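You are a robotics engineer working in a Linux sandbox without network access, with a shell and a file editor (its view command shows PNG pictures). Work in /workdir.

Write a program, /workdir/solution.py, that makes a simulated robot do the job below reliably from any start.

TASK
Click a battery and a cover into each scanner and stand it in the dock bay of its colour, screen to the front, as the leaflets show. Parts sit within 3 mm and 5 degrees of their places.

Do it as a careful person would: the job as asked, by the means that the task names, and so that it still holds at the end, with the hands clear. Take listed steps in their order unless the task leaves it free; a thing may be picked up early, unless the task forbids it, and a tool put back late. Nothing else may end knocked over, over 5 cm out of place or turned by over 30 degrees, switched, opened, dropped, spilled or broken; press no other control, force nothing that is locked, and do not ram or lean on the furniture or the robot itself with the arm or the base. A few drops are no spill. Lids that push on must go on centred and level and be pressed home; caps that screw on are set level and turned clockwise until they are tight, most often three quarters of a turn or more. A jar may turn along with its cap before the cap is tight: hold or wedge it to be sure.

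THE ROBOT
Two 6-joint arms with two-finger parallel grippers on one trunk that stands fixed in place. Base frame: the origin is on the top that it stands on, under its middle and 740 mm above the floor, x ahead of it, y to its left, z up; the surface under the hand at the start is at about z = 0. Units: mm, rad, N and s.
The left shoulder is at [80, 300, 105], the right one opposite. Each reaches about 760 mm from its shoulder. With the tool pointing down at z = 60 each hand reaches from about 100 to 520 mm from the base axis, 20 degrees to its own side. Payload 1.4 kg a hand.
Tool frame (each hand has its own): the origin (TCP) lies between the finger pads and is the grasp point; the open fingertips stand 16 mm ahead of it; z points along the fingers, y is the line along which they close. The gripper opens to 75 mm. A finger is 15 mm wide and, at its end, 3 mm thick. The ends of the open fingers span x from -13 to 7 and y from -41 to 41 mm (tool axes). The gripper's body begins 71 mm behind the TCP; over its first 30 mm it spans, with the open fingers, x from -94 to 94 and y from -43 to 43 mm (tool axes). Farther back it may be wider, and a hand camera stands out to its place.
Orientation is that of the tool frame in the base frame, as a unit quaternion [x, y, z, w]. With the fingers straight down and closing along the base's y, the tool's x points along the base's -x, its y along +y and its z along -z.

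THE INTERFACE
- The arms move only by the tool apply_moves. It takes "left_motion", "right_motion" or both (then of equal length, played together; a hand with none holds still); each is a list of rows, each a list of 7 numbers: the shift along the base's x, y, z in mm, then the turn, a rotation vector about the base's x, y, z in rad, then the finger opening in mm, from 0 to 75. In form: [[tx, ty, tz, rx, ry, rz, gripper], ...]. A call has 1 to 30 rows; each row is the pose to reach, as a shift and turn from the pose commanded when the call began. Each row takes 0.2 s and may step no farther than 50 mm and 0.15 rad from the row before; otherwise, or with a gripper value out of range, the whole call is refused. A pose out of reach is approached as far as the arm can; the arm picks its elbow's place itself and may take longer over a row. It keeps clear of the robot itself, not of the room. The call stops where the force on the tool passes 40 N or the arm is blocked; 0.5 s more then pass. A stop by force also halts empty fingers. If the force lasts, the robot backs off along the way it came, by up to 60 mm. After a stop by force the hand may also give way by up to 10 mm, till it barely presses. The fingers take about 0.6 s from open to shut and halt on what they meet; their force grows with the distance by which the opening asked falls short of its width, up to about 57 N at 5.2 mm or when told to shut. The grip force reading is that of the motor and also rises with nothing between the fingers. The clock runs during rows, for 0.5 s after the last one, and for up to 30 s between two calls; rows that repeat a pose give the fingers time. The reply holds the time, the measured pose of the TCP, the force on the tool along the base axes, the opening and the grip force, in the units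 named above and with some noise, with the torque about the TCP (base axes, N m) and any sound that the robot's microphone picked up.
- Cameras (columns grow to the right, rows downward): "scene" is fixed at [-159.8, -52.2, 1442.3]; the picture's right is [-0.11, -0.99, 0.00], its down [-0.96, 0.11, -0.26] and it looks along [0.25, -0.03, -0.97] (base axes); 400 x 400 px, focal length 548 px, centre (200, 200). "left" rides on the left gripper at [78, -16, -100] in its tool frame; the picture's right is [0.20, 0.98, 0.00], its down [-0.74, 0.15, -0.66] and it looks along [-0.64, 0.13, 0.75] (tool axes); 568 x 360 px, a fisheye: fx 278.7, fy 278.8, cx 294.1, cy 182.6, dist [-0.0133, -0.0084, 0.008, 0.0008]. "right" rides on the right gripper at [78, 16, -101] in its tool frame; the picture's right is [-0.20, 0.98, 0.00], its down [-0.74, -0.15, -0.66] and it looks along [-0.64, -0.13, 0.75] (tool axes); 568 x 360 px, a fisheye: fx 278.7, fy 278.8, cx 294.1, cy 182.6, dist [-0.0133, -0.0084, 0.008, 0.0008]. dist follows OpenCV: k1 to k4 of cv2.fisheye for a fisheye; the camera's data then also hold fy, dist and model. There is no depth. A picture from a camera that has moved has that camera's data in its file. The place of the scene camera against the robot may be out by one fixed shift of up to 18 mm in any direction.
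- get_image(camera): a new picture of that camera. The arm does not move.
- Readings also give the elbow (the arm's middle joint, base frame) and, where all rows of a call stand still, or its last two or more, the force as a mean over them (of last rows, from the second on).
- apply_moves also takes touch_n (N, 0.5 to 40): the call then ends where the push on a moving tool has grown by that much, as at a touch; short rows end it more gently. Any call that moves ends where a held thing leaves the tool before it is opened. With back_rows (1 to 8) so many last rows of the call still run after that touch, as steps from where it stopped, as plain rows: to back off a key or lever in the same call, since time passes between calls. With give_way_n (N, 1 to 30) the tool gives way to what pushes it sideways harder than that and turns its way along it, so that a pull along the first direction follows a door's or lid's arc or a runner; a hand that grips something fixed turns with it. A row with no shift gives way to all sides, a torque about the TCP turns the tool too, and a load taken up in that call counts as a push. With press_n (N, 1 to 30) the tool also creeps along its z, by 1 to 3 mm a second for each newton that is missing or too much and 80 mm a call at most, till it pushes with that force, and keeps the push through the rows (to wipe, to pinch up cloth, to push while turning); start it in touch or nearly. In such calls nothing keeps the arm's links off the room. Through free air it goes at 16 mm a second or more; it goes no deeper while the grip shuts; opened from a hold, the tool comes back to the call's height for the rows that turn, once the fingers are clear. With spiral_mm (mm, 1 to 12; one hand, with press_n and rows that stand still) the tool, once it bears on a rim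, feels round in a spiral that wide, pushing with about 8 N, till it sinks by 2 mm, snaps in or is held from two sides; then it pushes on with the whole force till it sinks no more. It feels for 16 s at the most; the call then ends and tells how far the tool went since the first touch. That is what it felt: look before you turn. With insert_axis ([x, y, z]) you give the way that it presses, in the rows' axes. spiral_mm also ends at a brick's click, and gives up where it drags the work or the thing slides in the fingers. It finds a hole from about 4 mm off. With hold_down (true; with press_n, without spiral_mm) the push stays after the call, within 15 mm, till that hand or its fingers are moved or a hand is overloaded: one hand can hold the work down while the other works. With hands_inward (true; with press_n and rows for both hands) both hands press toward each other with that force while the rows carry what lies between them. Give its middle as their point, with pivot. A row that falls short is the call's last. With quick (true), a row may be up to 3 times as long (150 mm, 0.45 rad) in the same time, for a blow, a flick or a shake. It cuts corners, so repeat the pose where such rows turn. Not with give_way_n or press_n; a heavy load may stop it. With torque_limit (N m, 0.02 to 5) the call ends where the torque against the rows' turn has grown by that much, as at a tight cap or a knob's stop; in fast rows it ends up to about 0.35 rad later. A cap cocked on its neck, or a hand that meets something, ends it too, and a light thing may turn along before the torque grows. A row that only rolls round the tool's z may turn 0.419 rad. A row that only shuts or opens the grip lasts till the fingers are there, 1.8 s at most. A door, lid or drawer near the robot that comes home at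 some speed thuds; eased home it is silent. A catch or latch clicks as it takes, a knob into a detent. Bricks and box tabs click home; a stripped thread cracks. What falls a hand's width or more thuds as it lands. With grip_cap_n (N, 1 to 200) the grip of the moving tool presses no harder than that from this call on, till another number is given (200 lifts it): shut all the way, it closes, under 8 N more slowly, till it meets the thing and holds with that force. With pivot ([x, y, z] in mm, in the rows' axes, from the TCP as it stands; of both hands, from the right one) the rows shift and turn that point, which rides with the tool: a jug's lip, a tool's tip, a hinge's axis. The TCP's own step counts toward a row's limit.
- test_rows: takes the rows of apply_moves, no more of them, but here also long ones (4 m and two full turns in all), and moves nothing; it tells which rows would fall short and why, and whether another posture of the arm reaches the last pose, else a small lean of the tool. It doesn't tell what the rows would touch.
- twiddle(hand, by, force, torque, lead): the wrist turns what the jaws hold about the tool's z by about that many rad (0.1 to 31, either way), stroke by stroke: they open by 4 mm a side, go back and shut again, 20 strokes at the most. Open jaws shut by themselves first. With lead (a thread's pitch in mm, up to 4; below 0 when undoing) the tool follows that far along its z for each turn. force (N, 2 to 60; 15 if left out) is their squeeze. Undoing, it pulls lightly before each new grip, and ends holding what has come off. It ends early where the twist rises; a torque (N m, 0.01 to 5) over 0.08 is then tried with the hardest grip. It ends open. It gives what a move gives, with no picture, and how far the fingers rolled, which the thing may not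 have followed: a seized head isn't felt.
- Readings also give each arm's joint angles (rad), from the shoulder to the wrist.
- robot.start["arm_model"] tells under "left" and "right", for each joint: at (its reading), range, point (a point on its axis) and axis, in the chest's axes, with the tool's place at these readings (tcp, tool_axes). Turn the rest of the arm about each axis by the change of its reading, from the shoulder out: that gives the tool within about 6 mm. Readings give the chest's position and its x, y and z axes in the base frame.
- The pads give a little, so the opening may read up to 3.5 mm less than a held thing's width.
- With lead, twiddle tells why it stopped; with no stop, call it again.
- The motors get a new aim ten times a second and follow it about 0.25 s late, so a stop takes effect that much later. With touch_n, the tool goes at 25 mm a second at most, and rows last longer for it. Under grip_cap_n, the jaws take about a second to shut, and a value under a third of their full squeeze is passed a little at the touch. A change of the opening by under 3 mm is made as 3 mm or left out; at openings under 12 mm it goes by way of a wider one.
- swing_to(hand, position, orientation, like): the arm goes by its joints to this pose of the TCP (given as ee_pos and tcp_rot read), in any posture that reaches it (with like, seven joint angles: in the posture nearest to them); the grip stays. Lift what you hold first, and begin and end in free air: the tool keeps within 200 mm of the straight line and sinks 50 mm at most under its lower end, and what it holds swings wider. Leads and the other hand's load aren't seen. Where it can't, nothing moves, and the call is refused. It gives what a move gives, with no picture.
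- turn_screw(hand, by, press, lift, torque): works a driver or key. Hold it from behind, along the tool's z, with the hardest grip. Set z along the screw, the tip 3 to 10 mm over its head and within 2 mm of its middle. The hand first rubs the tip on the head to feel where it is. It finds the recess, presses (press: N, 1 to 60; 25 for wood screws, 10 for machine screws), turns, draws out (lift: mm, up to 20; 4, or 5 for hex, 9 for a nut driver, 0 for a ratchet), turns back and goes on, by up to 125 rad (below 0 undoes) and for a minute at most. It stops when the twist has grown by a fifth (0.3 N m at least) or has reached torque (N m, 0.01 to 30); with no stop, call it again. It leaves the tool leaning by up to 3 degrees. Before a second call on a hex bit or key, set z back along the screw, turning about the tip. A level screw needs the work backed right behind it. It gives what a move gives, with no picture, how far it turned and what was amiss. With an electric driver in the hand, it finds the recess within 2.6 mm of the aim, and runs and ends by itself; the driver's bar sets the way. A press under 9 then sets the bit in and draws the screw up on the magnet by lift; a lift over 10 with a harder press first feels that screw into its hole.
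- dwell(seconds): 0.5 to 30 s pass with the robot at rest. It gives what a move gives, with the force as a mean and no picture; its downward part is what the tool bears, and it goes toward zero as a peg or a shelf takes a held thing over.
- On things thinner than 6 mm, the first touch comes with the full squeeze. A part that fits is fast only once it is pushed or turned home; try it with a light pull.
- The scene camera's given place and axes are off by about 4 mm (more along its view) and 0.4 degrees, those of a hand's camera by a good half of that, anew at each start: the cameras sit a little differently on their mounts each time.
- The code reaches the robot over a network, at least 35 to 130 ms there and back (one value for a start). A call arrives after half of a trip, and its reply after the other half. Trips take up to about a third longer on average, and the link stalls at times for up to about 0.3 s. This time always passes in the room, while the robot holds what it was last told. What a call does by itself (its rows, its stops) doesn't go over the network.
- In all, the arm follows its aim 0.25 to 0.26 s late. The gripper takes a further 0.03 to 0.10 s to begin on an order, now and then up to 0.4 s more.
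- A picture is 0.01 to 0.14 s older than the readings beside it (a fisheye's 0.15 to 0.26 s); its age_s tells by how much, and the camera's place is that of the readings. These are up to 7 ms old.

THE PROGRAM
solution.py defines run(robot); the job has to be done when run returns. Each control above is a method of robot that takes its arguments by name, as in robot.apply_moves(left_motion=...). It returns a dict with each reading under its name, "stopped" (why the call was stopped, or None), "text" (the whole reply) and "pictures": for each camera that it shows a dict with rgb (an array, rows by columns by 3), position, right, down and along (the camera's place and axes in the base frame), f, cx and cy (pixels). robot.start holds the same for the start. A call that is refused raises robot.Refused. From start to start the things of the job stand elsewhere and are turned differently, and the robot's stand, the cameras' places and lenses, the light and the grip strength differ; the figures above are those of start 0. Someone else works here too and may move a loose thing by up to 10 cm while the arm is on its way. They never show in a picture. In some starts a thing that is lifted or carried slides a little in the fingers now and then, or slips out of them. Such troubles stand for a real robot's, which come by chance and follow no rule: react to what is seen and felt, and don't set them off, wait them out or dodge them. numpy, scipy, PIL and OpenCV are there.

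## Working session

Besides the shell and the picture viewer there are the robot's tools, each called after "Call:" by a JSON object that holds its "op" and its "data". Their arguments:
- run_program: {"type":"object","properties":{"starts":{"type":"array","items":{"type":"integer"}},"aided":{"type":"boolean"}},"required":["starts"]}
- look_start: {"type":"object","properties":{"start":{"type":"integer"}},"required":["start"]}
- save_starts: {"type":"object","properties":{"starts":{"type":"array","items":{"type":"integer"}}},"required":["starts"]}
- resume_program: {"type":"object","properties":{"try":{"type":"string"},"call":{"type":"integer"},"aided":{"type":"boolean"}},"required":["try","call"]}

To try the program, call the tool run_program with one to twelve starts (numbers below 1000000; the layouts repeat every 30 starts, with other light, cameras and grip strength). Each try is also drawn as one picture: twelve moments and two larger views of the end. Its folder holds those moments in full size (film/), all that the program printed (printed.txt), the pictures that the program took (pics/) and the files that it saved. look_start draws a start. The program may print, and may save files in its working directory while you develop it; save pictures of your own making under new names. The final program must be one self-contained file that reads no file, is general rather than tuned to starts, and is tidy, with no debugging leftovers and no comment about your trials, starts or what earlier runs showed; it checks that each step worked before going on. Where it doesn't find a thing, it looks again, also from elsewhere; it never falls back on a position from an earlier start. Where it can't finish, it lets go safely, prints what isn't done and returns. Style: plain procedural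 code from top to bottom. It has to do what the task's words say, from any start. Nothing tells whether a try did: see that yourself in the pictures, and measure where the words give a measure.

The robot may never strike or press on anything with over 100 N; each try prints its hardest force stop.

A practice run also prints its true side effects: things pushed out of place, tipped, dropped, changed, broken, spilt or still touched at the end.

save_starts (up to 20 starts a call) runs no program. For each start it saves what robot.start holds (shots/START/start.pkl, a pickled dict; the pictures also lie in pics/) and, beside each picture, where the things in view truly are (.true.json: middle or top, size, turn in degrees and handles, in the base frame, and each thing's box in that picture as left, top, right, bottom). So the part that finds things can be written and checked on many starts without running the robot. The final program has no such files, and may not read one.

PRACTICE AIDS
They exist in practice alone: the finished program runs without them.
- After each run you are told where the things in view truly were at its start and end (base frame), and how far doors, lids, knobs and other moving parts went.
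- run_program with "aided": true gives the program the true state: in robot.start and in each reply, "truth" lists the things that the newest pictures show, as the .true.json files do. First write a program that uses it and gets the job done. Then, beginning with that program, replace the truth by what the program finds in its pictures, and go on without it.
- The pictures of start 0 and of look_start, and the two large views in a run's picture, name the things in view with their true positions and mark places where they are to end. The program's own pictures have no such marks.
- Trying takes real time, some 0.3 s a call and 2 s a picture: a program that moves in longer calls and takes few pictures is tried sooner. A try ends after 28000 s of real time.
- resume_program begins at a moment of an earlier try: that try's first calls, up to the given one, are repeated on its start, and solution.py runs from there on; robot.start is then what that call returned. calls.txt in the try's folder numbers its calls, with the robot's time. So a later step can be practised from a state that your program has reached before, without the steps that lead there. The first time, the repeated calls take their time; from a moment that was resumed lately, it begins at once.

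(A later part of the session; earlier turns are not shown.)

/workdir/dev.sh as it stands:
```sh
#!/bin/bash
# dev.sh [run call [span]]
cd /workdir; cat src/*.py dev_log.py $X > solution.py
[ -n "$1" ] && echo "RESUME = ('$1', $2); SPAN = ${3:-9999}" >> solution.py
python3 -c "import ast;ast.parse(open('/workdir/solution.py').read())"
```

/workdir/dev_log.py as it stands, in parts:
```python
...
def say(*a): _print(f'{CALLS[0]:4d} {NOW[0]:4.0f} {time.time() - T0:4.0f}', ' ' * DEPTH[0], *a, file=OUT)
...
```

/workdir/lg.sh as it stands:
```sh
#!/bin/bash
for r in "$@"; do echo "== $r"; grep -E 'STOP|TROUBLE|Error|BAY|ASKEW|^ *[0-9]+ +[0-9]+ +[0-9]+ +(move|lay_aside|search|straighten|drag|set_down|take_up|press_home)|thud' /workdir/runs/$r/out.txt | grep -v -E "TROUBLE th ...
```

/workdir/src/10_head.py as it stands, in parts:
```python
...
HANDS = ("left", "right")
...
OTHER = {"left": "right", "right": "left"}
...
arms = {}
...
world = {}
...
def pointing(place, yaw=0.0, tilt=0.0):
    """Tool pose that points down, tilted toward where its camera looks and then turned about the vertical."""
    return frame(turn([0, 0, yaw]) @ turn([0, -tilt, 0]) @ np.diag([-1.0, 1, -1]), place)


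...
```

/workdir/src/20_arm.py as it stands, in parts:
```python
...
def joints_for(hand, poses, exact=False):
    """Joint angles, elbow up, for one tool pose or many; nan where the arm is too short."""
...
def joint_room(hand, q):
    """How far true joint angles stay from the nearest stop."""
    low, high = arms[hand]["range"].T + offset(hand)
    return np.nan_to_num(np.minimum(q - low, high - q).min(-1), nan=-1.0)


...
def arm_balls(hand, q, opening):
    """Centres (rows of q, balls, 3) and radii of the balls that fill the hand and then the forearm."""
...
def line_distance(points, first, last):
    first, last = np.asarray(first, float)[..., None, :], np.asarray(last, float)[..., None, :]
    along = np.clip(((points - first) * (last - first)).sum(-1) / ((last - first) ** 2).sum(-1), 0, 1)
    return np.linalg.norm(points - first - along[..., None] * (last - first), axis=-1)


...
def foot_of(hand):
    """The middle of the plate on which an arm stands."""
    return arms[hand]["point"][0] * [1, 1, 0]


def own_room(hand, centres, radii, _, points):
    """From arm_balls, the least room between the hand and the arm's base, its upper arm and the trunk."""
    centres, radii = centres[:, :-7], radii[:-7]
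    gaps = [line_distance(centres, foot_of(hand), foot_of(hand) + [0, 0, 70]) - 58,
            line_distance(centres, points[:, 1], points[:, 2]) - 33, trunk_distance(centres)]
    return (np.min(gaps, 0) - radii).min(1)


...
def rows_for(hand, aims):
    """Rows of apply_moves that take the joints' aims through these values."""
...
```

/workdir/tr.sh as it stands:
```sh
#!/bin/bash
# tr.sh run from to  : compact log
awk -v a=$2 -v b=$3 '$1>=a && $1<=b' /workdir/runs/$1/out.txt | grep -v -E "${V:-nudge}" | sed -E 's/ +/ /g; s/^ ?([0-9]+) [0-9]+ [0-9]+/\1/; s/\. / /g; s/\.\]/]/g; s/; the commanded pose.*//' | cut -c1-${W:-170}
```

Call:
{"op": "run_program", "data": {"starts": [46,47,48,50,51,53,54,55,56,57,58,59], "aided": true}}

```text
start 46: the program ran to its end; ended at 822 s after 733 calls; force stops 0; side effects: none; picture: runs/029_start46/film.png
truly, at the start (base frame, mm): parcel scanner middle [322.0, -118.0, 14.0], turned -90.0 degrees; parcel scanner middle [276.0, -314.0, 14.0], turned -83.0 degrees; parcel scanner middle [241.0, -42.0, 14.0], turned -87.0 degrees; parcel scanner middle [253.0, -221.0, 14.0], turned -86.0 degrees; scanner battery middle [217.0, 106.0, 9.0], turned -83.0 degrees; battery cover middle [258.0, -401.0, 7.0], turned -88.0 degrees; scanner battery middle [362.0, 267.0, 9.0], turned -90.0 degrees; battery cover middle [139.0, -438.0, 7.0], turned -69.0 degrees; scanner battery middle [327.0, 66.0, 9.0], turned -129.0 degrees; battery cover middle [369.0, -405.0, 7.0], turned -95.0 degrees; scanner battery middle [426.0, 103.0, 9.0], turned -82.0 degrees; battery cover middle [382.0, -520.0, 7.0], turned -79.0 degrees; leaflet middle [604.0, -397.0, 133.0], turned -90.0 degrees; leaflet middle [613.0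, 53.0, 133.0], turned -90.0 degrees; trial parcel middle [805.0, 308.0, 35.0], turned 86.0 degrees
truly, at the end (base frame, mm): parcel scanner middle [460.0, -31.0, 87.0], turned 90.0 degrees; parcel scanner middle [461.0, -118.0, 87.0], turned 90.0 degrees; parcel scanner middle [460.0, -206.0, 87.0], turned 90.0 degrees; parcel scanner middle [461.0, -293.0, 87.0], turned 90.0 degrees; battery cover middle [472.0, -118.0, 87.0], turned 90.0 degrees; battery cover middle [471.0, -206.0, 87.0], turned 90.0 degrees; battery cover middle [472.0, -31.0, 87.0], turned 90.0 degrees; battery cover middle [472.0, -293.0, 87.0], turned 90.0 degrees; leaflet middle [604.0, -397.0, 133.0], turned -90.0 degrees; leaflet middle [613.0, 53.0, 133.0], turned -90.0 degrees
All four scanners stand in their bays. | troubles 2 calls 733

start 47: the program ran to its end; ended at 852 s after 733 calls; force stops 0; side effects: none; picture: runs/029_start47/film.png
truly, at the start (base frame, mm): parcel scanner middle [282.0, -25.0, 14.0], turned -82.0 degrees; parcel scanner middle [279.0, -195.0, 14.0], turned -89.0 degrees; parcel scanner middle [285.0, 96.0, 14.0], turned -94.0 degrees; parcel scanner middle [295.0, -110.0, 14.0], turned -88.0 degrees; scanner battery middle [241.0, 192.0, 9.0], turned 121.0 degrees; battery cover middle [248.0, -277.0, 7.0], turned -68.0 degrees; scanner battery middle [235.0, 307.0, 9.0], turned -85.0 degrees; battery cover middle [146.0, -379.0, 7.0], turned -107.0 degrees; scanner battery middle [356.0, 210.0, 9.0], turned 94.0 degrees; battery cover middle [354.0, -285.0, 7.0], turned -55.0 degrees; scanner battery middle [359.0, 285.0, 9.0], turned -103.0 degrees; battery cover middle [395.0, -457.0, 7.0], turned -61.0 degrees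; leaflet middle [606.0, -306.0, 133.0], turned -92.0 degrees; leaflet middle [607.0, 141.0, 133.0], turned -91.0 degrees; trial parcel middle [803.0, 406.0, 88.0], turned 97.0 degrees; trial parcel middle [805.0, 408.0, 120.0], turned 81.0 degrees
truly, at the end (base frame, mm): parcel scanner middle [460.0, 68.0, 87.0], turned 89.0 degrees; parcel scanner middle [461.0, -19.0, 87.0], turned 90.0 degrees; parcel scanner middle [460.0, -105.0, 87.0], turned 90.0 degrees; parcel scanner middle [461.0, -193.0, 87.0], turned 90.0 degrees; battery cover middle [472.0, -19.0, 87.0], turned 90.0 degrees; battery cover middle [472.0, -193.0, 87.0], turned -90.0 degrees; battery cover middle [472.0, 68.0, 87.0], turned 89.0 degrees; battery cover middle [472.0, -105.0, 87.0], turned 90.0 degrees; leaflet middle [606.0, -306.0, 133.0], turned -92.0 degrees; leaflet middle [607.0, 141.0, 133.0], turned -91.0 degrees
All four scanners stand in their bays. | troubles 2 calls 733

start 48: the program ran to its end; ended at 803 s after 946 calls; force stops 0; side effects: none; picture: runs/029_start48/film.png
truly, at the start (base frame, mm): parcel scanner middle [295.0, -21.0, 14.0], turned -102.0 degrees; parcel scanner middle [273.0, -231.0, 14.0], turned -96.0 degrees; parcel scanner middle [297.0, 87.0, 14.0], turned 103.0 degrees; parcel scanner middle [279.0, -133.0, 14.0], turned -91.0 degrees; battery cover middle [130.0, -182.0, 7.0], turned -107.0 degrees; scanner battery middle [188.0, 197.0, 9.0], turned -107.0 degrees; battery cover middle [161.0, -365.0, 7.0], turned 104.0 degrees; scanner battery middle [293.0, 169.0, 9.0], turned -98.0 degrees; battery cover middle [373.0, -310.0, 7.0], turned -87.0 degrees; scanner battery middle [357.0, 311.0, 9.0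], turned -35.0 degrees; battery cover middle [429.0, -414.0, 7.0], turned -66.0 degrees; leaflet middle [601.0, -261.0, 133.0], turned -93.0 degrees; leaflet middle [597.0, 228.0, 133.0], turned -85.0 degrees; trial parcel middle [795.0, 248.0, 25.0], turned 98.0 degrees; trial parcel middle [795.0, -402.0, 23.0], turned 83.0 degrees
truly, at the end (base frame, mm): parcel scanner middle [461.0, 69.0, 87.0], turned 90.0 degrees; parcel scanner middle [461.0, -18.0, 87.0], turned 90.0 degrees; parcel scanner middle [259.0, 2.0, 14.0], turned -74.0 degrees; parcel scanner middle [232.0, 78.0, 14.0], turned -74.0 degrees; battery cover middle [130.0, -178.0, 7.0], turned -105.0 degrees; battery cover middle [161.0, -365.0, 7.0], turned 104.0 degrees; scanner battery middle [259.0, 2.0, 19.0], turned -75.0 degrees; scanner battery middle [232.0, 78.0, 19.0], turned -75.0 degrees; battery cover middle [472.0, -18.0, 87.0], turned -90.0 degrees; leaflet middle [597.0, 228.0, 133.0], turned -85.0 degrees; leaflet middle [601.0, -261.0, 133.0], turned -93.0 degrees
DEV ABORT

start 50: the program ran to its end; ended at 1364 s after 891 calls; force stops 0; side effects: scan battery0 is still touched; picture: runs/029_start50/film.png
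truly, at the start (base frame, mm): parcel scanner middle [267.0, -63.0, 14.0], turned -82.0 degrees; parcel scanner middle [258.0, -284.0, 14.0], turned -91.0 degrees; parcel scanner middle [268.0, 49.0, 14.0], turned -84.0 degrees; parcel scanner middle [251.0, -178.0, 14.0], turned -73.0 degrees; scanner battery middle [247.0, 127.0, 9.0], turned -104.0 degrees; battery cover middle [245.0, -362.0, 7.0], turned -93.0 degrees; scanner battery middle [231.0, 198.0, 9.0], turned 127.0 degrees; battery cover middle [163.0, -449.0, 7.0], turned -101.0 degrees; scanner battery middle [370.0, 119.0, 9.0], turned -91.0 degrees; battery cover middle [360.0, -367.0, 7.0], turned -66.0 degrees; scanner battery middle [448.0, 225.0, 9.0], turned -115.0 degrees; battery cover middle [437.0, -478.0, 7.0], turned -95.0 degrees; leaflet middle [611.0, -358.0, 133.0], turned -89.0 degrees; leaflet middle [606.0, 122.0, 133.0], turned -87.0 degrees; trial parcel middle [805.0, 358.0, 120.0], turned 81.0 degrees; trial parcel middle [795.0, -452.0, 23.0], turned 83.0 degrees
truly, at the end (base frame, mm): parcel scanner middle [461.0, 18.0, 87.0], turned 90.0 degrees; parcel scanner middle [314.0, 212.0, 45.0], turned 139.0 degrees; parcel scanner middle [268.0, 49.0, 14.0], turned -84.0 degrees; parcel scanner middle [251.0, -178.0, 14.0], turned -73.0 degrees; scanner battery middle [314.0, 212.0, 50.0], turned 139.0 degrees; battery cover middle [245.0, -362.0, 7.0], turned -93.0 degrees; scanner battery middle [231.0, 198.0, 9.0], turned 127.0 degrees; battery cover middle [163.0, -449.0, 7.0], turned -101.0 degrees; battery cover middle [472.0, 18.0, 87.0], turned 90.0 degrees; scanner battery middle [448.0, 225.0, 9.0], turned -115.0 degrees; battery cover middle [437.0, -478.0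, 7.0], turned -95.0 degrees; leaflet middle [606.0, 122.0, 133.0], turned -87.0 degrees; leaflet middle [611.0, -358.0, 133.0], turned -89.0 degrees
DEV ABORT

start 51: the program ran to its end; ended at 833 s after 770 calls; force stops 0; side effects: none; picture: runs/029_start51/film.png
truly, at the start (base frame, mm): parcel scanner middle [261.0, -6.0, 14.0], turned -85.0 degrees; parcel scanner middle [273.0, -198.0, 14.0], turned -85.0 degrees; parcel scanner middle [247.0, 96.0, 14.0], turned -104.0 degrees; parcel scanner middle [301.0, -115.0, 14.0], turned -94.0 degrees; scanner battery middle [175.0, 180.0, 9.0], turned -95.0 degrees; battery cover middle [235.0, -297.0, 7.0], turned -95.0 degrees; scanner battery middle [254.0, 320.0, 9.0], turned 179.0 degrees; battery cover middle [155.0, -396.0, 7.0], turned 150.0 degrees; scanner battery middle [415.0, 153.0, 9.0], turned -53.0 degrees; battery cover middle [345.0, -303.0, 7.0], turned -50.0 degrees; scanner battery middle [439.0, 268.0, 9.0], turned -75.0 degrees; battery cover middle [343.0, -437.0, 7.0], turned -70.0 degrees; leaflet middle [607.0, -332.0, 133.0], turned -91.0 degrees; leaflet middle [611.0, 166.0, 133.0], turned -91.0 degrees; trial parcel middle [803.0, 406.0, 88.0], turned 97.0 degrees; trial parcel middle [795.0, -402.0, 23.0], turned 83.0 degrees
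truly, at the end (base frame, mm): parcel scanner middle [461.0, 68.0, 87.0], turned 90.0 degrees; parcel scanner middle [460.0, -19.0, 87.0], turned 90.0 degrees; parcel scanner middle [460.0, -105.0, 87.0], turned 90.0 degrees; parcel scanner middle [460.0, -193.0, 87.0], turned 90.0 degrees; battery cover middle [471.0, -105.0, 87.0], turned -90.0 degrees; battery cover middle [472.0, -193.0, 87.0], turned -90.0 degrees; battery cover middle [472.0, 68.0, 87.0], turned 90.0 degrees; battery cover middle [471.0, -19.0, 87.0], turned 90.0 degrees; leaflet middle [607.0, -332.0, 133.0], turned -91.0 degrees; leaflet middle [611.0, 166.0, 133.0], turned -91.0 degrees
All four scanners stand in their bays. | troubles 2 calls 770

start 53: the program ran to its end; ended at 818 s after 711 calls; force stops 0; side effects: none; picture: runs/029_start53/film.png
truly, at the start (base frame, mm): parcel scanner middle [274.0, 84.0, 14.0], turned -102.0 degrees; parcel scanner middle [288.0, -130.0, 14.0], turned -83.0 degrees; parcel scanner middle [239.0, 175.0, 14.0], turned -87.0 degrees; parcel scanner middle [315.0, -14.0, 14.0], turned -94.0 degrees; scanner battery middle [159.0, 253.0, 9.0], turned -81.0 degrees; battery cover middle [223.0, -222.0, 7.0], turned -93.0 degrees; scanner battery middle [209.0, 365.0, 9.0], turned -109.0 degrees; battery cover middle [175.0, -311.0, 7.0], turned -89.0 degrees; scanner battery middle [290.0, 288.0, 9.0], turned -63.0 degrees; battery cover middle [442.0, -221.0, 7.0], turned -83.0 degrees; scanner battery middle [426.0, 378.0, 9.0], turned -177.0 degrees; battery cover middle [283.0, -317.0, 7.0], turned -62.0 degrees; leaflet middle [606.0, 308.0, 133.0], turned -90.0 degrees; leaflet middle [604.0, -197.0, 133.0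], turned -92.0 degrees; trial parcel middle [795.0, 348.0, 25.0], turned 98.0 degrees
truly, at the end (base frame, mm): parcel scanner middle [461.0, 168.0, 87.0], turned 90.0 degrees; parcel scanner middle [461.0, 81.0, 87.0], turned 90.0 degrees; parcel scanner middle [461.0, -5.0, 87.0], turned 90.0 degrees; parcel scanner middle [460.0, -93.0, 87.0], turned 91.0 degrees; battery cover middle [472.0, 81.0, 87.0], turned 90.0 degrees; battery cover middle [472.0, -93.0, 87.0], turned -89.0 degrees; battery cover middle [472.0, -5.0, 87.0], turned -90.0 degrees; battery cover middle [472.0, 168.0, 87.0], turned 90.0 degrees; leaflet middle [606.0, 308.0, 133.0], turned -90.0 degrees; leaflet middle [604.0, -197.0, 133.0], turned -92.0 degrees
All four scanners stand in their bays. | troubles 1 calls 711

start 54: the program ran to its end; ended at 843 s after 779 calls; force stops 0; side effects: none; picture: runs/029_start54/film.png
truly, at the start (base frame, mm): parcel scanner middle [244.0, 30.0, 14.0], turned -92.0 degrees; parcel scanner middle [238.0, -144.0, 14.0], turned -83.0 degrees; parcel scanner middle [291.0, 147.0, 14.0], turned -69.0 degrees; parcel scanner middle [262.0, -54.0, 14.0], turned -95.0 degrees; scanner battery middle [182.0, 241.0, 9.0], turned -90.0 degrees; battery cover middle [207.0, -225.0, 7.0], turned -95.0 degrees; scanner battery middle [250.0, 304.0, 9.0], turned -167.0 degrees; battery cover middle [164.0, -356.0, 7.0], turned 94.0 degrees; scanner battery middle [413.0, 252.0, 9.0], turned -91.0 degrees; battery cover middle [342.0, -244.0, 7.0], turned -71.0 degrees; scanner battery middle [416.0, 335.0, 9.0], turned -92.0 degrees; battery cover middle [306.0, -373.0, 7.0], turned -73.0 degrees; leaflet middle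 [604.0, -247.0, 133.0], turned -90.0 degrees; leaflet middle [597.0, 210.0, 133.0], turned -86.0 degrees; trial parcel middle [795.0, -352.0, 23.0], turned 83.0 degrees; trial parcel middle [803.0, 456.0, 88.0], turned 97.0 degrees
truly, at the end (base frame, mm): parcel scanner middle [460.0, 119.0, 87.0], turned 90.0 degrees; parcel scanner middle [460.0, 31.0, 87.0], turned 90.0 degrees; parcel scanner middle [460.0, -55.0, 87.0], turned 90.0 degrees; parcel scanner middle [461.0, -143.0, 87.0], turned 90.0 degrees; battery cover middle [472.0, -55.0, 87.0], turned 90.0 degrees; battery cover middle [472.0, -143.0, 87.0], turned 90.0 degrees; battery cover middle [471.0, 119.0, 87.0], turned 90.0 degrees; battery cover middle [472.0, 31.0, 87.0], turned 90.0 degrees; leaflet middle [604.0, -247.0, 133.0], turned -90.0 degrees; leaflet middle [597.0, 210.0, 133.0], turned -86.0 degrees
All four scanners stand in their bays. | troubles 3 calls 779

start 55: the program ran to its end; ended at 831 s after 765 calls; force stops 0; side effects: none; picture: runs/029_start55/film.png
truly, at the start (base frame, mm): parcel scanner middle [254.0, -116.0, 14.0], turned -100.0 degrees; parcel scanner middle [262.0, -309.0, 14.0], turned -94.0 degrees; parcel scanner middle [267.0, -9.0, 14.0], turned -96.0 degrees; parcel scanner middle [272.0, -214.0, 14.0], turned -95.0 degrees; scanner battery middle [245.0, 74.0, 9.0], turned -76.0 degrees; battery cover middle [256.0, -401.0, 7.0], turned 2.0 degrees; scanner battery middle [120.0, 120.0, 9.0], turned -101.0 degrees; battery cover middle [149.0, -451.0, 7.0], turned -156.0 degrees; scanner battery middle [424.0, 111.0, 9.0], turned -71.0 degrees; battery cover middle [375.0, -407.0, 7.0], turned -115.0 degrees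; scanner battery middle [298.0, 205.0, 9.0], turned -84.0 degrees; battery cover middle [332.0, -519.0, 7.0], turned -128.0 degrees; leaflet middle [602.0, -427.0, 133.0], turned -92.0 degrees; leaflet middle [604.0, 68.0, 133.0], turned -89.0 degrees; trial parcel middle [805.0, 308.0, 35.0], turned 86.0 degrees
truly, at the end (base frame, mm): parcel scanner middle [461.0, -31.0, 87.0], turned 90.0 degrees; parcel scanner middle [460.0, -118.0, 87.0], turned 89.0 degrees; parcel scanner middle [460.0, -206.0, 87.0], turned 89.0 degrees; parcel scanner middle [462.0, -293.0, 87.0], turned 90.0 degrees; battery cover middle [471.0, -206.0, 87.0], turned -91.0 degrees; battery cover middle [473.0, -293.0, 87.0], turned 90.0 degrees; battery cover middle [472.0, -31.0, 87.0], turned 90.0 degrees; battery cover middle [471.0, -119.0, 87.0], turned 89.0 degrees; leaflet middle [602.0, -427.0, 133.0], turned -92.0 degrees; leaflet middle [604.0, 68.0, 133.0], turned -89.0 degrees
All four scanners stand in their bays. | troubles 1 calls 765

start 56: the program ran to its end; ended at 956 s after 852 calls; force stops 0; side effects: none; picture: runs/029_start56/film.png
truly, at the start (base frame, mm): parcel scanner middle [241.0, 17.0, 14.0], turned -89.0 degrees; parcel scanner middle [247.0, -172.0, 14.0], turned -86.0 degrees; parcel scanner middle [309.0, 122.0, 14.0], turned -93.0 degrees; parcel scanner middle [266.0, -85.0, 14.0], turned -97.0 degrees; scanner battery middle [218.0, 217.0, 9.0], turned -100.0 degrees; battery cover middle [255.0, -251.0, 7.0], turned -91.0 degrees; scanner battery middle [355.0, 392.0, 9.0], turned 148.0 degrees; battery cover middle [235.0, -383.0, 7.0], turned -72.0 degrees; scanner battery middle [425.0, 233.0, 9.0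], turned 107.0 degrees; battery cover middle [368.0, -270.0, 7.0], turned -113.0 degrees; scanner battery middle [314.0, 238.0, 9.0], turned -57.0 degrees; battery cover middle [340.0, -392.0, 7.0], turned -76.0 degrees; leaflet middle [604.0, 223.0, 133.0], turned -90.0 degrees; leaflet middle [614.0, -259.0, 133.0], turned -90.0 degrees; trial parcel middle [795.0, 298.0, 25.0], turned 98.0 degrees; trial parcel middle [795.0, -352.0, 23.0], turned 83.0 degrees
truly, at the end (base frame, mm): parcel scanner middle [461.0, 119.0, 87.0], turned 90.0 degrees; parcel scanner middle [463.0, 31.0, 87.0], turned 90.0 degrees; parcel scanner middle [460.0, -55.0, 87.0], turned 90.0 degrees; parcel scanner middle [460.0, -143.0, 87.0], turned 91.0 degrees; battery cover middle [471.0, -55.0, 87.0], turned 90.0 degrees; battery cover middle [474.0, 31.0, 87.0], turned 90.0 degrees; battery cover middle [472.0, 119.0, 87.0], turned 90.0 degrees; battery cover middle [472.0, -143.0, 87.0], turned 91.0 degrees; leaflet middle [604.0, 223.0, 133.0], turned -90.0 degrees; leaflet middle [614.0, -259.0, 133.0], turned -90.0 degrees
All four scanners stand in their bays. | troubles 5 calls 852

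start 57: the program ran to its end; ended at 1084 s after 1005 calls; force stops 0; side effects: none; picture: runs/029_start57/film.png
truly, at the start (base frame, mm): parcel scanner middle [318.0, -63.0, 14.0], turned -94.0 degrees; parcel scanner middle [316.0, -265.0, 14.0], turned -78.0 degrees; parcel scanner middle [260.0, 38.0, 14.0], turned -94.0 degrees; parcel scanner middle [316.0, -167.0, 14.0], turned -93.0 degrees; scanner battery middle [128.0, 48.0, 9.0], turned -57.0 degrees; battery cover middle [176.0, -238.0, 7.0], turned -105.0 degrees; scanner battery middle [268.0, 135.0, 9.0], turned -102.0 degrees; battery cover middle [232.0, -444.0, 7.0], turned -69.0 degrees; scanner battery middle [401.0, 130.0, 9.0], turned -93.0 degrees; battery cover middle [336.0, -358.0, 7.0], turned -89.0 degrees; scanner battery middle [339.0, 248.0, 9.0], turned 100.0 degrees; battery cover middle [338.0, -444.0, 7.0], turned -52.0 degrees; leaflet middle [604.0, -347.0, 133.0], turned -90.0 degrees; leaflet middle [595.0, 135.0, 133.0], turned -86.0 degrees; trial parcel middle [795.0, -452.0, 23.0], turned 83.0 degrees
truly, at the end (base frame, mm): parcel scanner middle [460.0, 18.0, 87.0], turned 90.0 degrees; parcel scanner middle [462.0, -68.0, 87.0], turned 90.0 degrees; parcel scanner middle [460.0, -156.0, 87.0], turned 91.0 degrees; parcel scanner middle [461.0, -243.0, 87.0], turned 90.0 degrees; battery cover middle [471.0, 18.0, 87.0], turned 90.0 degrees; battery cover middle [473.0, -68.0, 87.0], turned 90.0 degrees; battery cover middle [472.0, -243.0, 87.0], turned 90.0 degrees; battery cover middle [472.0, -156.0, 87.0], turned 91.0 degrees; leaflet middle [604.0, -347.0, 133.0], turned -90.0 degrees; leaflet middle [595.0, 135.0, 133.0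], turned -86.0 degrees
All four scanners stand in their bays. | troubles 6 calls 1005

start 58: the program ran to its end; ended at 804 s after 719 calls; force stops 0; side effects: none; picture: runs/029_start58/film.png
truly, at the start (base frame, mm): parcel scanner middle [270.0, 33.0, 14.0], turned -91.0 degrees; parcel scanner middle [218.0, -166.0, 14.0], turned -69.0 degrees; parcel scanner middle [275.0, 123.0, 14.0], turned -88.0 degrees; parcel scanner middle [271.0, -62.0, 14.0], turned -86.0 degrees; scanner battery middle [143.0, 207.0, 9.0], turned -25.0 degrees; battery cover middle [177.0, -280.0, 7.0], turned -87.0 degrees; scanner battery middle [227.0, 334.0, 9.0], turned -113.0 degrees; battery cover middle [189.0, -390.0, 7.0], turned -108.0 degrees; scanner battery middle [266.0, 220.0, 9.0], turned -88.0 degrees; battery cover middle [290.0, -267.0, 7.0], turned -86.0 degrees; scanner battery middle [367.0, 262.0, 9.0], turned -116.0 degrees; battery cover middle [361.0, -406.0, 7.0], turned -98.0 degrees; leaflet middle [554.0, -247.0, 133.0], turned -90.0 degrees; leaflet middle [557.0, 216.0, 133.0], turned -91.0 degrees; trial parcel middle [745.0, 298.0, 25.0], turned 98.0 degrees; trial parcel middle [745.0, -352.0, 23.0], turned 83.0 degrees
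truly, at the end (base frame, mm): parcel scanner middle [410.0, 119.0, 87.0], turned 90.0 degrees; parcel scanner middle [411.0, 31.0, 87.0], turned 90.0 degrees; parcel scanner middle [411.0, -55.0, 87.0], turned 90.0 degrees; parcel scanner middle [410.0, -143.0, 87.0], turned 90.0 degrees; battery cover middle [421.0, -143.0, 87.0], turned -90.0 degrees; battery cover middle [422.0, -55.0, 87.0], turned 90.0 degrees; battery cover middle [422.0, 119.0, 87.0], turned 90.0 degrees; battery cover middle [422.0, 31.0, 87.0], turned 90.0 degrees; leaflet middle [554.0, -247.0, 133.0], turned -90.0 degrees; leaflet middle [557.0, 216.0, 133.0], turned -91.0 degrees
All four scanners stand in their bays. | troubles 2 calls 719

start 59: the program ran to its end; ended at 1013 s after 846 calls; force stops 0; side effects: none; picture: runs/029_start59/film.png
truly, at the start (base frame, mm): parcel scanner middle [311.0, 168.0, 14.0], turned -87.0 degrees; parcel scanner middle [259.0, -20.0, 14.0], turned -106.0 degrees; parcel scanner middle [228.0, 270.0, 14.0], turned -93.0 degrees; parcel scanner middle [310.0, 84.0, 14.0], turned -94.0 degrees; scanner battery middle [171.0, 351.0, 9.0], turned 116.0 degrees; battery cover middle [232.0, -126.0, 7.0], turned -93.0 degrees; scanner battery middle [264.0, 412.0, 9.0], turned 50.0 degrees; battery cover middle [98.0, -128.0, 7.0], turned -117.0 degrees; scanner battery middle [428.0, 399.0, 9.0], turned -127.0 degrees; battery cover middle [386.0, -111.0, 7.0], turned -87.0 degrees; scanner battery middle [438.0, 484.0, 9.0], turned -74.0 degrees; battery cover middle [426.0, -242.0, 7.0], turned -59.0 degrees; leaflet middle [607.0, 401.0, 133.0], turned -91.0 degrees; leaflet middle [600.0, -91.0, 133.0],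 turned -92.0 degrees; trial parcel middle [805.0, -367.0, 80.0], turned 84.0 degrees; trial parcel middle [805.0, -362.0, 30.0], turned 95.0 degrees
truly, at the end (base frame, mm): parcel scanner middle [460.0, 268.0, 87.0], turned 90.0 degrees; parcel scanner middle [461.0, 182.0, 87.0], turned 90.0 degrees; parcel scanner middle [460.0, 94.0, 87.0], turned 91.0 degrees; parcel scanner middle [461.0, 7.0, 87.0], turned 90.0 degrees; battery cover middle [471.0, 94.0, 87.0], turned 91.0 degrees; battery cover middle [471.0, 268.0, 87.0], turned -90.0 degrees; battery cover middle [472.0, 182.0, 87.0], turned 90.0 degrees; battery cover middle [472.0, 7.0, 87.0], turned -90.0 degrees; leaflet middle [607.0, 401.0, 133.0], turned -91.0 degrees; leaflet middle [600.0, -91.0, 133.0], turned -92.0 degrees
All four scanners stand in their bays. | troubles 2 calls 846
```

```bash
cd /workdir; cp -r src tmp/src_029; V='BAY|move ' N=22 W=110 ./lg.sh runs_dummy 029_start{46,47,51,53,54,55,56,57,58,59} 2>/dev/null
```

```text
== runs_dummy
== 029_start46
0 search fn None
89 TROUBLE the cover cannot be taken as planned
545 STOP stopped in row 7 (right hand): the held thing left the tool
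547 search fn [ 280 -112 0]
All four scanners stand in their bays. | troubles 2 calls 733
== 029_start47
0 search fn None
368 TROUBLE the battery is not where it was
All four scanners stand in their bays. | troubles 2 calls 733
== 029_start51
0 search fn None
662 TROUBLE the cover cannot be taken as planned
All four scanners stand in their bays. | troubles 2 calls 770
== 029_start53
0 search fn None
405 TROUBLE the cover cannot be taken as planned
All four scanners stand in their bays. | troubles 1 calls 711
== 029_start54
0 search fn None
43 TROUBLE the battery is not where it was
45 search fn [250 303 0]
631 TROUBLE the cover cannot be taken as planned
639 TROUBLE the cover cannot be taken as planned
All four scanners stand in their bays. | troubles 3 calls 779
== 029_start55
0 search fn None
399 STOP stopped in row 4 (left hand): the held thing left the tool
401 search fn [169 62 0]
743 straighten bluescanner[ 449 -295]
All four scanners stand in their bays. | troubles 1 calls 765
== 029_start56
0 search fn None
215 TROUBLE the battery is not where it was
217 search fn [218 219 0]
382 STOP stopped in row 5 (left hand): the held thing left the tool
384 search fn [281 55 0]
388 ASKEW scanner green [306 108 15] [-93 -1 0] s(461,119,87 90/90) s(461,31,87 90/90) s(306,107,14 -93/0) s(2
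388 take_up greenscanner[306 108]
401 lay_aside left
417 STOP stopped in row 6 (left hand): the arm was blocked (forearm on something outside)
422 TROUBLE no clear way for the right hand
438 STOP stopped in row 4 (left hand): the held thing left the tool
440 search fn [283 68 0]
444 ASKEW scanner green [321 115 15] [-88 -0 -0] s(461,119,87 90/90) s(463,31,87 90/92) s(322,114,14 -88/0) s(
444 take_up greenscanner[321 115]
463 lay_aside left
All four scanners stand in their bays. | troubles 5 calls 852
== 029_start57
0 search fn None
201 straighten redscanner[447 17]
219 straighten redscanner[447 17]
255 STOP stopped in row 4 (right hand): the held thing left the tool
257 search fn [ 312 -199 0]
272 TROUBLE the scanner is not where it was
275 search fn [ 319 -257 0]
329 TROUBLE the battery is not seen in the fingers
335 TROUBLE the battery is not seen in the fingers
337 set_down left
358 search fn [352 120 0]
465 TROUBLE the right hand does not get to its place
851 STOP stopped in row 22 (left hand): the held thing left the tool
853 search fn [236 -1 0]
857 ASKEW scanner blue [142 -16 18] [-170 1 -180] s(460,18,87 90/90) s(462,-68,87 90/91) s(460,-156,87 91/90) 
857 take_up bluescanner[142 -16]
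880 lay_aside left
All four scanners stand in their bays. | troubles 6 calls 1005
== 029_start58
0 search fn None
375 TROUBLE the cover cannot be taken as planned
383 TROUBLE the cover cannot be taken as planned
All four scanners stand in their bays. | troubles 2 calls 719
== 029_start59
0 search fn None
658 STOP stopped in row 5 (left hand): the held thing left the tool
660 search fn [291 209 0]
782 STOP stopped in row 15 (right hand): the held thing left the tool
784 search fn [245 6 0]
All four scanners stand in their bays. | troubles 2 calls 846
```

```bash
cd /workdir; V='BAY' N=24 W=150 ./lg.sh 029_start{48,50}; grep -h BAY runs/029*/out.txt | grep True | sed -E 's/.*BAY//; s/ +/ /g' | awk '{print $3,$4,$(NF-4),$(NF-1),$NF}' | sort -k3 -n | tr '\n' ';' | cut -c1-1500
```

```text
== 029_start48
0 search fn None
23 TROUBLE the battery is not where it was
170 move yellowscanner[ 273 -230] arr arr
248 TROUBLE the cover cannot be taken as planned
259 TROUBLE the cover cannot be taken as planned
273 TROUBLE the cover cannot be taken as planned
285 TROUBLE the cover cannot be taken as planned
301 TROUBLE no clear way for the right hand
309 TROUBLE the cover cannot be taken as planned
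311 move cover[ 428 -414] arr arr
473 move greenscanner[297 88] arr arr
540 TROUBLE the cover cannot be taken as planned
548 TROUBLE the cover cannot be taken as planned
550 drag cover[ 130 -181]
556 drag cover[ 130 -181]
570 TROUBLE no clear way for the right hand
572 drag cover[ 130 -181]
586 TROUBLE no clear way for the right hand
588 drag cover[ 130 -181]
602 TROUBLE no clear way for the right hand
604 drag cover[ 130 -181]
618 TROUBLE no clear way for the right hand
620 drag cover[ 130 -181]
634 TROUBLE no clear way for the right hand
DEV ABORT
== 029_start50
0 search fn None
168 move yellowscanner[ 260 -286] arr arr
233 press_home yellowscanner[260 -38] battery
268 TROUBLE the battery does not click in
270 search fn [258 -37 0]
273 press_home yellowscanner[261 -38] battery
308 TROUBLE the battery does not click in
310 search fn [259 -37 0]
319 ASKEW battery None [262 -40 22] [-90 1 0] b(261,-36,19 -90/0) c(245,-362,7 -93/0) b(231,198,9 127/0) c(163,-449,7 -101/0) b(466,18,87 89/90) c(472
319 take_up battery[262 -40]
346 TROUBLE the scanner is not where it was
349 search fn [261 -38 0]
388 search fn [261 -38 0]
428 search fn None
511 TROUBLE no scanner is to be seen
513 search fn [261 -38 0]
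555 search fn None
636 TROUBLE no scanner is to be seen
638 search fn [261 -38 0]
675 search fn None
758 TROUBLE no scanner is to be seen
760 search fn [230 196 0]
772 TROUBLE the scanner is not where it was
774 search fn [268 47 0]
DEV ABORT
q0.87 s0.82 -0.9 [(460.0, 90)];q0.86 s0.81 -0.8 [(460.0, 90)];q0.89 s0.82 -0.8 [(460.0, 90)];q0.80 s0.84 -0.7 [(461.0, 90)];q0.83 s0.84 -0.7 [(461.0, 90)];q0.91 s0.82 -0.7 [(461.0, 90)];q0.96 s0.83 -0.7 [(460.0, 90)];q0.97 s0.82 -0.7 [(461.0, 90)];q0.83 s0.83 -0.6 [(461.0, 90)];q0.89 s0.82 -0.6 [(461.0, 90)];q0.94 s0.82 -0.6 [(461.0, 90)];q0.96 s0.81 -0.6 [(461.0, 90)];q0.80 s0.82 -0.5 [(460.0, 90)];q0.82 s0.82 -0.5 [(460.0, 90)];q0.82 s0.83 -0.5 [(460.0, 90)];q0.82 s0.83 -0.5 [(461.0, 90)];q0.83 s0.81 -0.5 [(460.0, 90)];q0.85 s0.81 -0.5 [(461.0, 90)];q0.86 s0.82 -0.5 [(461.0, 90)];q0.87 s0.82 -0.5 [(461.0, 90)];q0.92 s0.82 -0.5 [(460.0, 90)];q0.94 s0.81 -0.5 [(461.0, 90)];q0.96 s0.83 -0.5 [(461.0, 90)];q0.83 s0.82 -0.4 [(461.0, 90)];q0.84 s0.81 -0.4 [(460.0, 90)];q0.84 s0.82 -0.4 [(411.0, 90)];q0.95 s0.82 -0.4 [(410.0, 90)];q0.83 s0.81 -0.3 [(460.0, 90)];q0.84 s0.81 -0.3 [(460.0, 90)];q0.91 s0.81 -0.3 [(460.0, 90)];q0.81 s0.82 -0.2 [(460.0, 90)];q0.82 s0.81 -0.2 [(460.0, 90)];q0.83 s0.82 -0.2 [(411.0, 90)];q0.84 s0.83 -0.2 [(461.0, 90)];q0.85 s0.81 -0.2 [(461.0, 90)];q0.83 s0.82 -0.1 [(460.0, 90)];q0.86 s0.81 0.4 [(410.0, 90)];q0.84 s0.83 0.5 [(462.0, 91)];q0.83 s0.83 0.6 [(460.0, 90)];q0.89 s0.82 0.6 [(461.0, 90)];q0.84 s0.81 0.9 [(460.0, 90)];q0.85 s0.82 0.9 [(460.0, 90)];q0.82 s0.82 1.2 [(462.0, 91)];q0.93 s0.84 1.3 [(463.0, 92)];q0.83 s0.82 1.4 [(462.0, 92)];q0.84 s0.83 1.4 [(463.0, 92)];
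```

```bash
cd /workdir; V='nudge|servo|go_to|park|hold True' ./tr.sh 029_start50 205 272 | cut -c1-140; grep sits runs/029_start50/out.txt | cut -c1-140
```

```text
205 fit_part left battery[245 126] yellowscanner[261 -39]
208 look yellowscanner[261 -39] q0.89 s0.54 change [ 0.6 -1.9 1.6 -0.1 -0.1 -0.2] REL [ 3.4 1.9 32.6 0.4 -0.1 0.1] F [-1.3 1.9 -2.1]
210 look yellowscanner[261 -39] q1.00 s0.49 change [ 0.2 0.1 0.8 0 -0.1 -0.1] REL [-1.4 -1.2 28 -0.3 0.8 -0.3] F [ 2.8 -3.3 0.5]
212 look yellowscanner[261 -39] q1.00 s0.52 change [ 0 -0.5 0.6 -0.1 -0.1 0.1] REL [-0.3 0.2 13.8 0.2 0.2 -0.1] F [ 0.5 -2.9 0.6]
214 look yellowscanner[260 -38] q1.00 s0.53 change [-0.8 -0.4 -0.1 -0.1 0.1 -0.1] REL [-0.2 0.1 7.2 0.3 0.1 0.2] F [ 0.9 -0.9 2 ]
216 look yellowscanner[260 -38] q0.96 s0.52 change [-0.5 0.2 -0.1 0 0 -0 ] REL [-0.2 0.1 4.9 0.2 -0 0.4] F [-1.3 0.1 4.8]
218 look yellowscanner[260 -38] q0.99 s0.52 change [-0.6 -0.5 -3.8 -0.2 0.4 -0 ] REL [-0.1 0.2 3 0.1 -0.1 0.4] F [-1.3 0.7 6.1]
220 look yellowscanner[260 -38] q1.00 s0.53 change [ 0.1 0.3 2.4 0.2 -0.3 -0 ] REL [-0.2 -0.1 -0.2 -0.1 0.2 0.4] F [-4.2 2.2 9.5]
222 look yellowscanner[260 -38] q1.00 s0.53 change [-0.2 -0.2 -0.6 -0 0.1 0 ] REL [-0.2 -0.1 -0.3 0.1 0.2 0.4] F [-1.6 0.7 14.3]
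224 look yellowscanner[260 -38] q1.00 s0.53 change [-0.1 -0.1 -0.3 -0 0 -0 ] REL [-0.2 -0.1 -0.3 0.1 0.3 0.4] F [-0.1 -2 19.3]
226 look yellowscanner[260 -38] q1.00 s0.53 change [-0.2 -0.1 -0.7 -0 0.1 0 ] REL [-0.2 -0.1 -0.3 0 0.3 0.4] F [-1.2 -0.1 22.8]
228 look yellowscanner[260 -38] q1.00 s0.53 change [-0.3 -0.2 -0.9 -0.1 0.1 0 ] REL [-0.2 -0.1 -0.4 0 0.3 0.4] F [-2 1.2 25.7]
230 let_go left 46
233 press_home yellowscanner[260 -38] battery
237 look yellowscanner[259 -38] q1.00 s0.73 change [ 0.6 -1.8 0.6 -0.1 -0.1 -0.3] 
238 sits battery True q0.97 s1.00 [ 0.05 -1.34 2.03 -1.08 0.76 0.59]
241 look yellowscanner[259 -38] q1.00 s0.76 change [ 0.6 -0.1 0.2 -0 -0.1 -0 ] 
243 look yellowscanner[259 -37] q1.00 s0.75 change [-0.6 -0.2 0.5 -0 -0 0 ] 
246 look yellowscanner[259 -37] q1.00 s0.71 change [ 0.7 0 0.7 0 -0.1 0 ] 
248 look yellowscanner[259 -37] q1.00 s0.71 change [-0.2 0 -1.4 -0.1 0.1 -0 ] 
250 look yellowscanner[259 -37] q1.00 s0.71 change [-0 0.1 -0.1 -0 -0 -0 ] 
252 look yellowscanner[259 -37] q1.00 s0.71 change [ 0.1 -0 -0.3 -0 -0 -0 ] 
254 look yellowscanner[259 -37] q1.00 s0.71 change [-0.2 -0.2 -0.7 -0.1 0.1 -0 ] 
256 look yellowscanner[259 -37] q1.00 s0.71 change [ 0.2 -0.2 -0.6 -0 0 -0 ] 
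258 look yellowscanner[259 -37] q1.00 s0.70 change [-0.8 -0.6 -1.9 -0.2 0.2 -0 ] 
260 look yellowscanner[259 -37] q1.00 s0.70 change [-1.4 -1.1 -2.7 -0.3 0.4 -0 ] 
262 look yellowscanner[259 -37] q1.00 s0.71 change [-0.5 -0.4 -2 -0.2 0.2 -0 ] 
267 look yellowscanner[258 -37] q1.00 s0.86 change [ 1.1 -0.7 0.8 -0 -0.2 -0.1] 
268 sits battery False q0.95 s1.00 [ 0.11 -1.33 2.15 -1.06 0.69 0.65]
268 TROUBLE the battery does not click in
268 truth s(461,18,87 90/90) s(261,-36,14 -90/0) s(268,49,14 -84/0) s(251,-178,14 -73/0) b(261,-36,19 -90/0) c(245,-362,7 -93/0) b(231,198,9
268 recover
270 search fn [258 -37 0]
 238  270  347   sits battery True q0.97 s1.00 [ 0.05 -1.34  2.03 -1.08  0.76  0.59]
 268  300  379   sits battery False q0.95 s1.00 [ 0.11 -1.33  2.15 -1.06  0.69  0.65]
 281  312  389   sits battery True q0.97 s1.00 [ 0.18 -1.2   2.1  -0.98  0.59  0.63]
 308  339  419   sits battery False q0.95 s1.00 [ 0.13 -1.24  2.04 -0.97  0.62  0.69]
```

```bash
cd /workdir; V='nudge|servo|hold True|look' ./tr.sh 029_start48 235 312 | cut -c1-210;  V='nudge|servo|hold True|look|truth' ./tr.sh 029_start48 548 575 | cut -c1-210 | head -24
```

```text
235 let_go left 46
237 fetch cover yellowscanner[260 -20]
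237 pick_up right cover[ 130 -181] way0.2
237 go_to right [ 128 -181 62]
237 park left
244 survey right 10 -> 10 CyC missing 0
248 REFUSED row 3, 4 (row 3: the arm would meet the robot's body; short by 5.0 mm and 0.0 rad; no clear posture reaches the last pose from here; it does with the 
248 TROUBLE the cover cannot be taken as planned
248 truth s(461,69,87 90/90) s(261,-21,14 -90/0) s(297,87,14 103/0) s(279,-133,14 -91/0) c(130,-182,7 -107/0) b(261,-21,19 -90/0) c(161,-365,7 104/0) b(293,169,9 -98/0) c
248 recover
250 fetch cover yellowscanner[261 -20]
250 pick_up left cover[ 130 -181] way0.0
250 go_to left [ 131 -181 62]
250 park right
257 survey left 10 -> 10 CC missing 0
259 REFUSED row 2, 3, 4 (row 2: the arm would meet the robot's body; short by 10.0 mm and 0.017 rad; no clear posture reaches the last pose from here; it does wit
259 TROUBLE the cover cannot be taken as planned
259 truth s(461,69,87 90/90) s(261,-21,14 -90/0) s(297,87,14 103/0) s(279,-133,14 -91/0) c(130,-182,7 -107/0) b(261,-21,19 -90/0) c(161,-365,7 104/0) b(293,169,9 -98/0) c
259 recover
262 fetch cover yellowscanner[261 -20]
262 pick_up right cover[ 161 -364] way1.2
262 go_to right [ 162 -364 63]
262 park left
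269 survey right 10 -> 10 bCC missing 0
273 REFUSED row 3, 4 (row 3: the arm would meet the robot's body; short by 11.0 mm and 0.0 rad; no clear posture reaches the last pose from here; it does with the
273 TROUBLE the cover cannot be taken as planned
273 truth s(461,69,87 90/90) s(261,-21,14 -90/0) s(297,87,14 103/0) s(279,-133,14 -91/0) c(130,-182,7 -107/0) b(261,-21,19 -90/0) c(161,-365,7 104/0) b(293,169,9 -98/0) c
273 recover
275 fetch cover yellowscanner[261 -21]
275 pick_up left cover[ 130 -181] way1.2
275 go_to left [ 126 -179 63]
275 park right
281 survey left 10 -> 10 gbCy missing 0
285 REFUSED row 4 (row 4: the arm would meet the robot's body; short by 3.0 mm and 0.0 rad; no clear posture reaches the last pose from here; it does with the too
285 TROUBLE the cover cannot be taken as planned
285 truth s(461,69,87 90/90) s(261,-21,14 -90/0) s(297,87,14 103/0) s(279,-133,14 -91/0) c(130,-182,7 -107/0) b(261,-21,19 -90/0) c(161,-365,7 104/0) b(293,169,9 -98/0) c
285 recover
288 fetch cover yellowscanner[261 -21]
288 pick_up right cover[ 130 -181] way1.0
288 go_to right [ 129 -180 63]
288 park left
291 REFUSED row 24 (row 24: the arm would meet the robot's body; short by 10.0 mm and 0.0 rad; no clear posture reaches the last pose from here; it does with the 
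292 REFUSED row 24 (row 24: the arm would meet the robot's body; short by 10.0 mm and 0.0 rad; no clear posture reaches the last pose from here; it does with the 
293 REFUSED row 24 (row 24: the arm would meet the robot's body; short by 11.0 mm and 0.0 rad; no clear posture reaches the last pose from here; it does with the 
294 REFUSED row 24 (row 24: the arm would meet the robot's body; short by 11.0 mm and 0.0 rad; no clear posture reaches the last pose from here; it does with the 
295 REFUSED row 24 (row 24: the arm would meet the robot's body; short by 9.0 mm and 0.0 rad; no clear posture reaches the last pose from here; it does with the t
296 REFUSED row 24 (row 24: the arm would meet the robot's body; short by 7.0 mm and 0.0 rad; no clear posture reaches the last pose from here; it does with the t
297 REFUSED row 24 (row 24: the arm would meet the robot's body; short by 5.0 mm and 0.0 rad; no clear posture reaches the last pose from here; it does with the t
298 REFUSED row 24 (row 24: the arm would meet the robot's body; short by 10.0 mm and 0.0 rad; no clear posture reaches the last pose from here; it does with the 
299 REFUSED row 24 (row 24: the arm would meet the robot's body; short by 10.0 mm and 0.0 rad; no clear posture reaches the last pose from here; it does with the 
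300 REFUSED row 24 (row 24: the arm would meet the robot's body; short by 7.0 mm and 0.0 rad; no clear posture reaches the last pose from here; it does with the t
301 REFUSED row 24 (row 24: the arm would meet the robot's body; short by 10.0 mm and 0.0 rad; no clear posture reaches the last pose from here; it does with the 
301 park left
301 TROUBLE no clear way for the right hand
301 truth s(461,69,87 90/90) s(261,-21,14 -90/0) s(297,87,14 103/0) s(279,-133,14 -91/0) c(130,-182,7 -107/0) b(261,-21,19 -90/0) c(161,-365,7 104/0) b(293,169,9 -98/0) c
301 recover
303 fetch cover yellowscanner[261 -21]
303 pick_up right cover[ 160 -364] way0.2
303 go_to right [ 158 -364 62]
307 survey right 10 -> 10 byC missing 0
309 REFUSED row 4 (row 4: the arm would meet the robot's body; short by 12.0 mm and 0.0 rad; no clear posture reaches the last pose from here; it does with the to
309 TROUBLE the cover cannot be taken as planned
309 truth s(461,69,87 90/90) s(261,-21,14 -90/0) s(297,87,14 103/0) s(279,-133,14 -91/0) c(130,-182,7 -107/0) b(261,-21,19 -90/0) c(161,-365,7 104/0) b(293,169,9 -98/0) c
309 recover
311 fetch cover yellowscanner[261 -21]
311 move cover[ 428 -414] arr arr
311 pick_up right cover[ 428 -414] way1.9
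311 go_to right [ 406 -424 63]
548 REFUSED row 3, 4 (row 3: the arm would meet the robot's body; short by 12.0 mm and 0.0 rad; no clear posture reaches the last pose from here; it does with the
548 TROUBLE the cover cannot be taken as planned
548 recover
550 fetch cover greenscanner[259 3]
550 drag cover[ 130 -181]
550 go_to right [ 130 -181 65] [.]
550 park left
554 SOUND right hand out of reach, approached as far as the arm can: row 12 (row 12: joint 4 at its end (1 is at the shoulder); short by 15.0 mm and 0.087 rad)
554 TROUBLE the move was stopped: the pose is out of reach
554 recover
556 fetch cover greenscanner[259 3]
556 drag cover[ 130 -181]
556 go_to right [ 130 -181 65] [.]
557 REFUSED row 13, 14, 15 (row 13: the arm would meet the robot's body; short by 7.0 mm and 0.017 rad; no clear posture reaches the last pose from here; it does 
558 REFUSED row 9, 10, 11 (row 9: the arm would meet the robot's body; short by 10.0 mm and 0.017 rad; no clear posture reaches the last pose from here; it does w
559 REFUSED row 16 (row 16: the arm would meet the robot's body; short by 6.0 mm and 0.0 rad; no clear posture reaches the last pose from here; it does with the t
560 REFUSED row 10 (row 10: the arm would meet the robot's body; short by 7.0 mm and 0.0 rad; no clear posture reaches the last pose from here; it does with the t
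561 REFUSED row 18 (row 18: the arm would meet the robot's body; short by 7.0 mm and 0.0 rad; no clear posture reaches the last pose from here; it does with the t
562 REFUSED row 11 (row 11: the arm would meet the robot's body; short by 6.0 mm and 0.0 rad; no clear posture reaches the last pose from here; it does with the t
563 REFUSED row 20 (row 20: the arm would meet the robot's body; short by 8.0 mm and 0.0 rad; no clear posture reaches the last pose from here; it does with the t
564 REFUSED row 24 (row 24: the arm would meet the robot's body; short by 8.0 mm and 0.0 rad; no clear posture reaches the last pose from here; it does with the t
565 REFUSED row 24 (row 24: the arm would meet the robot's body; short by 8.0 mm and 0.0 rad; no clear posture reaches the last pose from here; it does with the t
566 REFUSED row 24 (row 24: the arm would meet the robot's body; short by 8.0 mm and 0.0 rad; no clear posture reaches the last pose from here; it does with the t
567 REFUSED row 19 (row 19: the arm would meet the robot's body; short by 7.0 mm and 0.0 rad; no clear posture reaches the last pose from here; it does with the t
```

```bash
cd /workdir; grep -h REFUSED runs/029_start48/out.txt | head -1; cat > dev_x.py <<'EOF'

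def crude(hand, q, opening):
    b = arm_balls(hand, q, opening); c, r = b[0][:, :-7], b[1][:-7]; f = foot_of(OTHER[hand])
    return np.minimum(own_room(hand, *b), (line_distance(c, f, f + [0, 0, 70]) - 58 - r).min(1))
def work():
    rng = np.random.default_rng(1); data = []; robot = world['robot'].r
    while len(data) < 1100:
        hand = HANDS[rng.integers(2)]; u = rng.random()
        centre = foot_of(hand) if u < 0.62 else np.zeros(3) if u < 0.78 else foot_of(OTHER[hand])
        a = rng.uniform(-1.5, 1.5); d = np.array([np.cos(a), np.sin(a), 0]); z = rng.choice([15, 15, 15, 25, 60, 110, 160])
        yaw, tilt, opening = rng.uniform(-np.pi, np.pi), rng.choice([0, 0, 12, -12, 24, -24, 35, -35]) / 57.3, float(rng.choice([47, 54, 63, 70, 74]))
        tools = np.array([pointing(centre + r * d + [0, 0, z], yaw, tilt) for r in range(300, 55, -5)])
        q = joints_for(hand, tools); ok = joint_room(hand, q) > 0.02
        room = np.where(ok, crude(hand, np.nan_to_num(q), opening), np.nan)
        k = np.flatnonzero(room < 32)
        if not len(k) or k[0] == 0 or not ok[k[0] - 1]: continue
        k = k[0] - 1; n = int(np.minimum.accumulate(ok[k:k + 18]).sum())
        if np.nanmin(room[k:k + n]) > 12: continue
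        lead = np.vstack([arms[hand]['q'], q[k]]); lead = lead[0] + np.linspace(0, 1, 11)[1:, None] * (lead[1] - lead[0])
        aims = np.vstack([lead, [joints_for(hand, t, exact=True) for t in tools[k + 1:k + n]]])
        arms[hand]['opening'] = opening
        try: reply = robot.test_rows(**{hand + '_motion': rows_for(hand, aims)})
        except Exception as e: say('ERR', e); continue
        data.append((hand, u, opening, aims, [reply[key] for key in reply if 'fall short' in key]))
    pickle.dump((data, arms), open('selfc.pkl', 'wb'))
EOF
X=dev_x.py ./dev.sh
```

```text
 248  264  351    REFUSED row 3, 4 (row 3: the arm would meet the robot's body; short by 5.0 mm and 0.0 rad; no clear posture reaches the last pose from here; it does with the 
```

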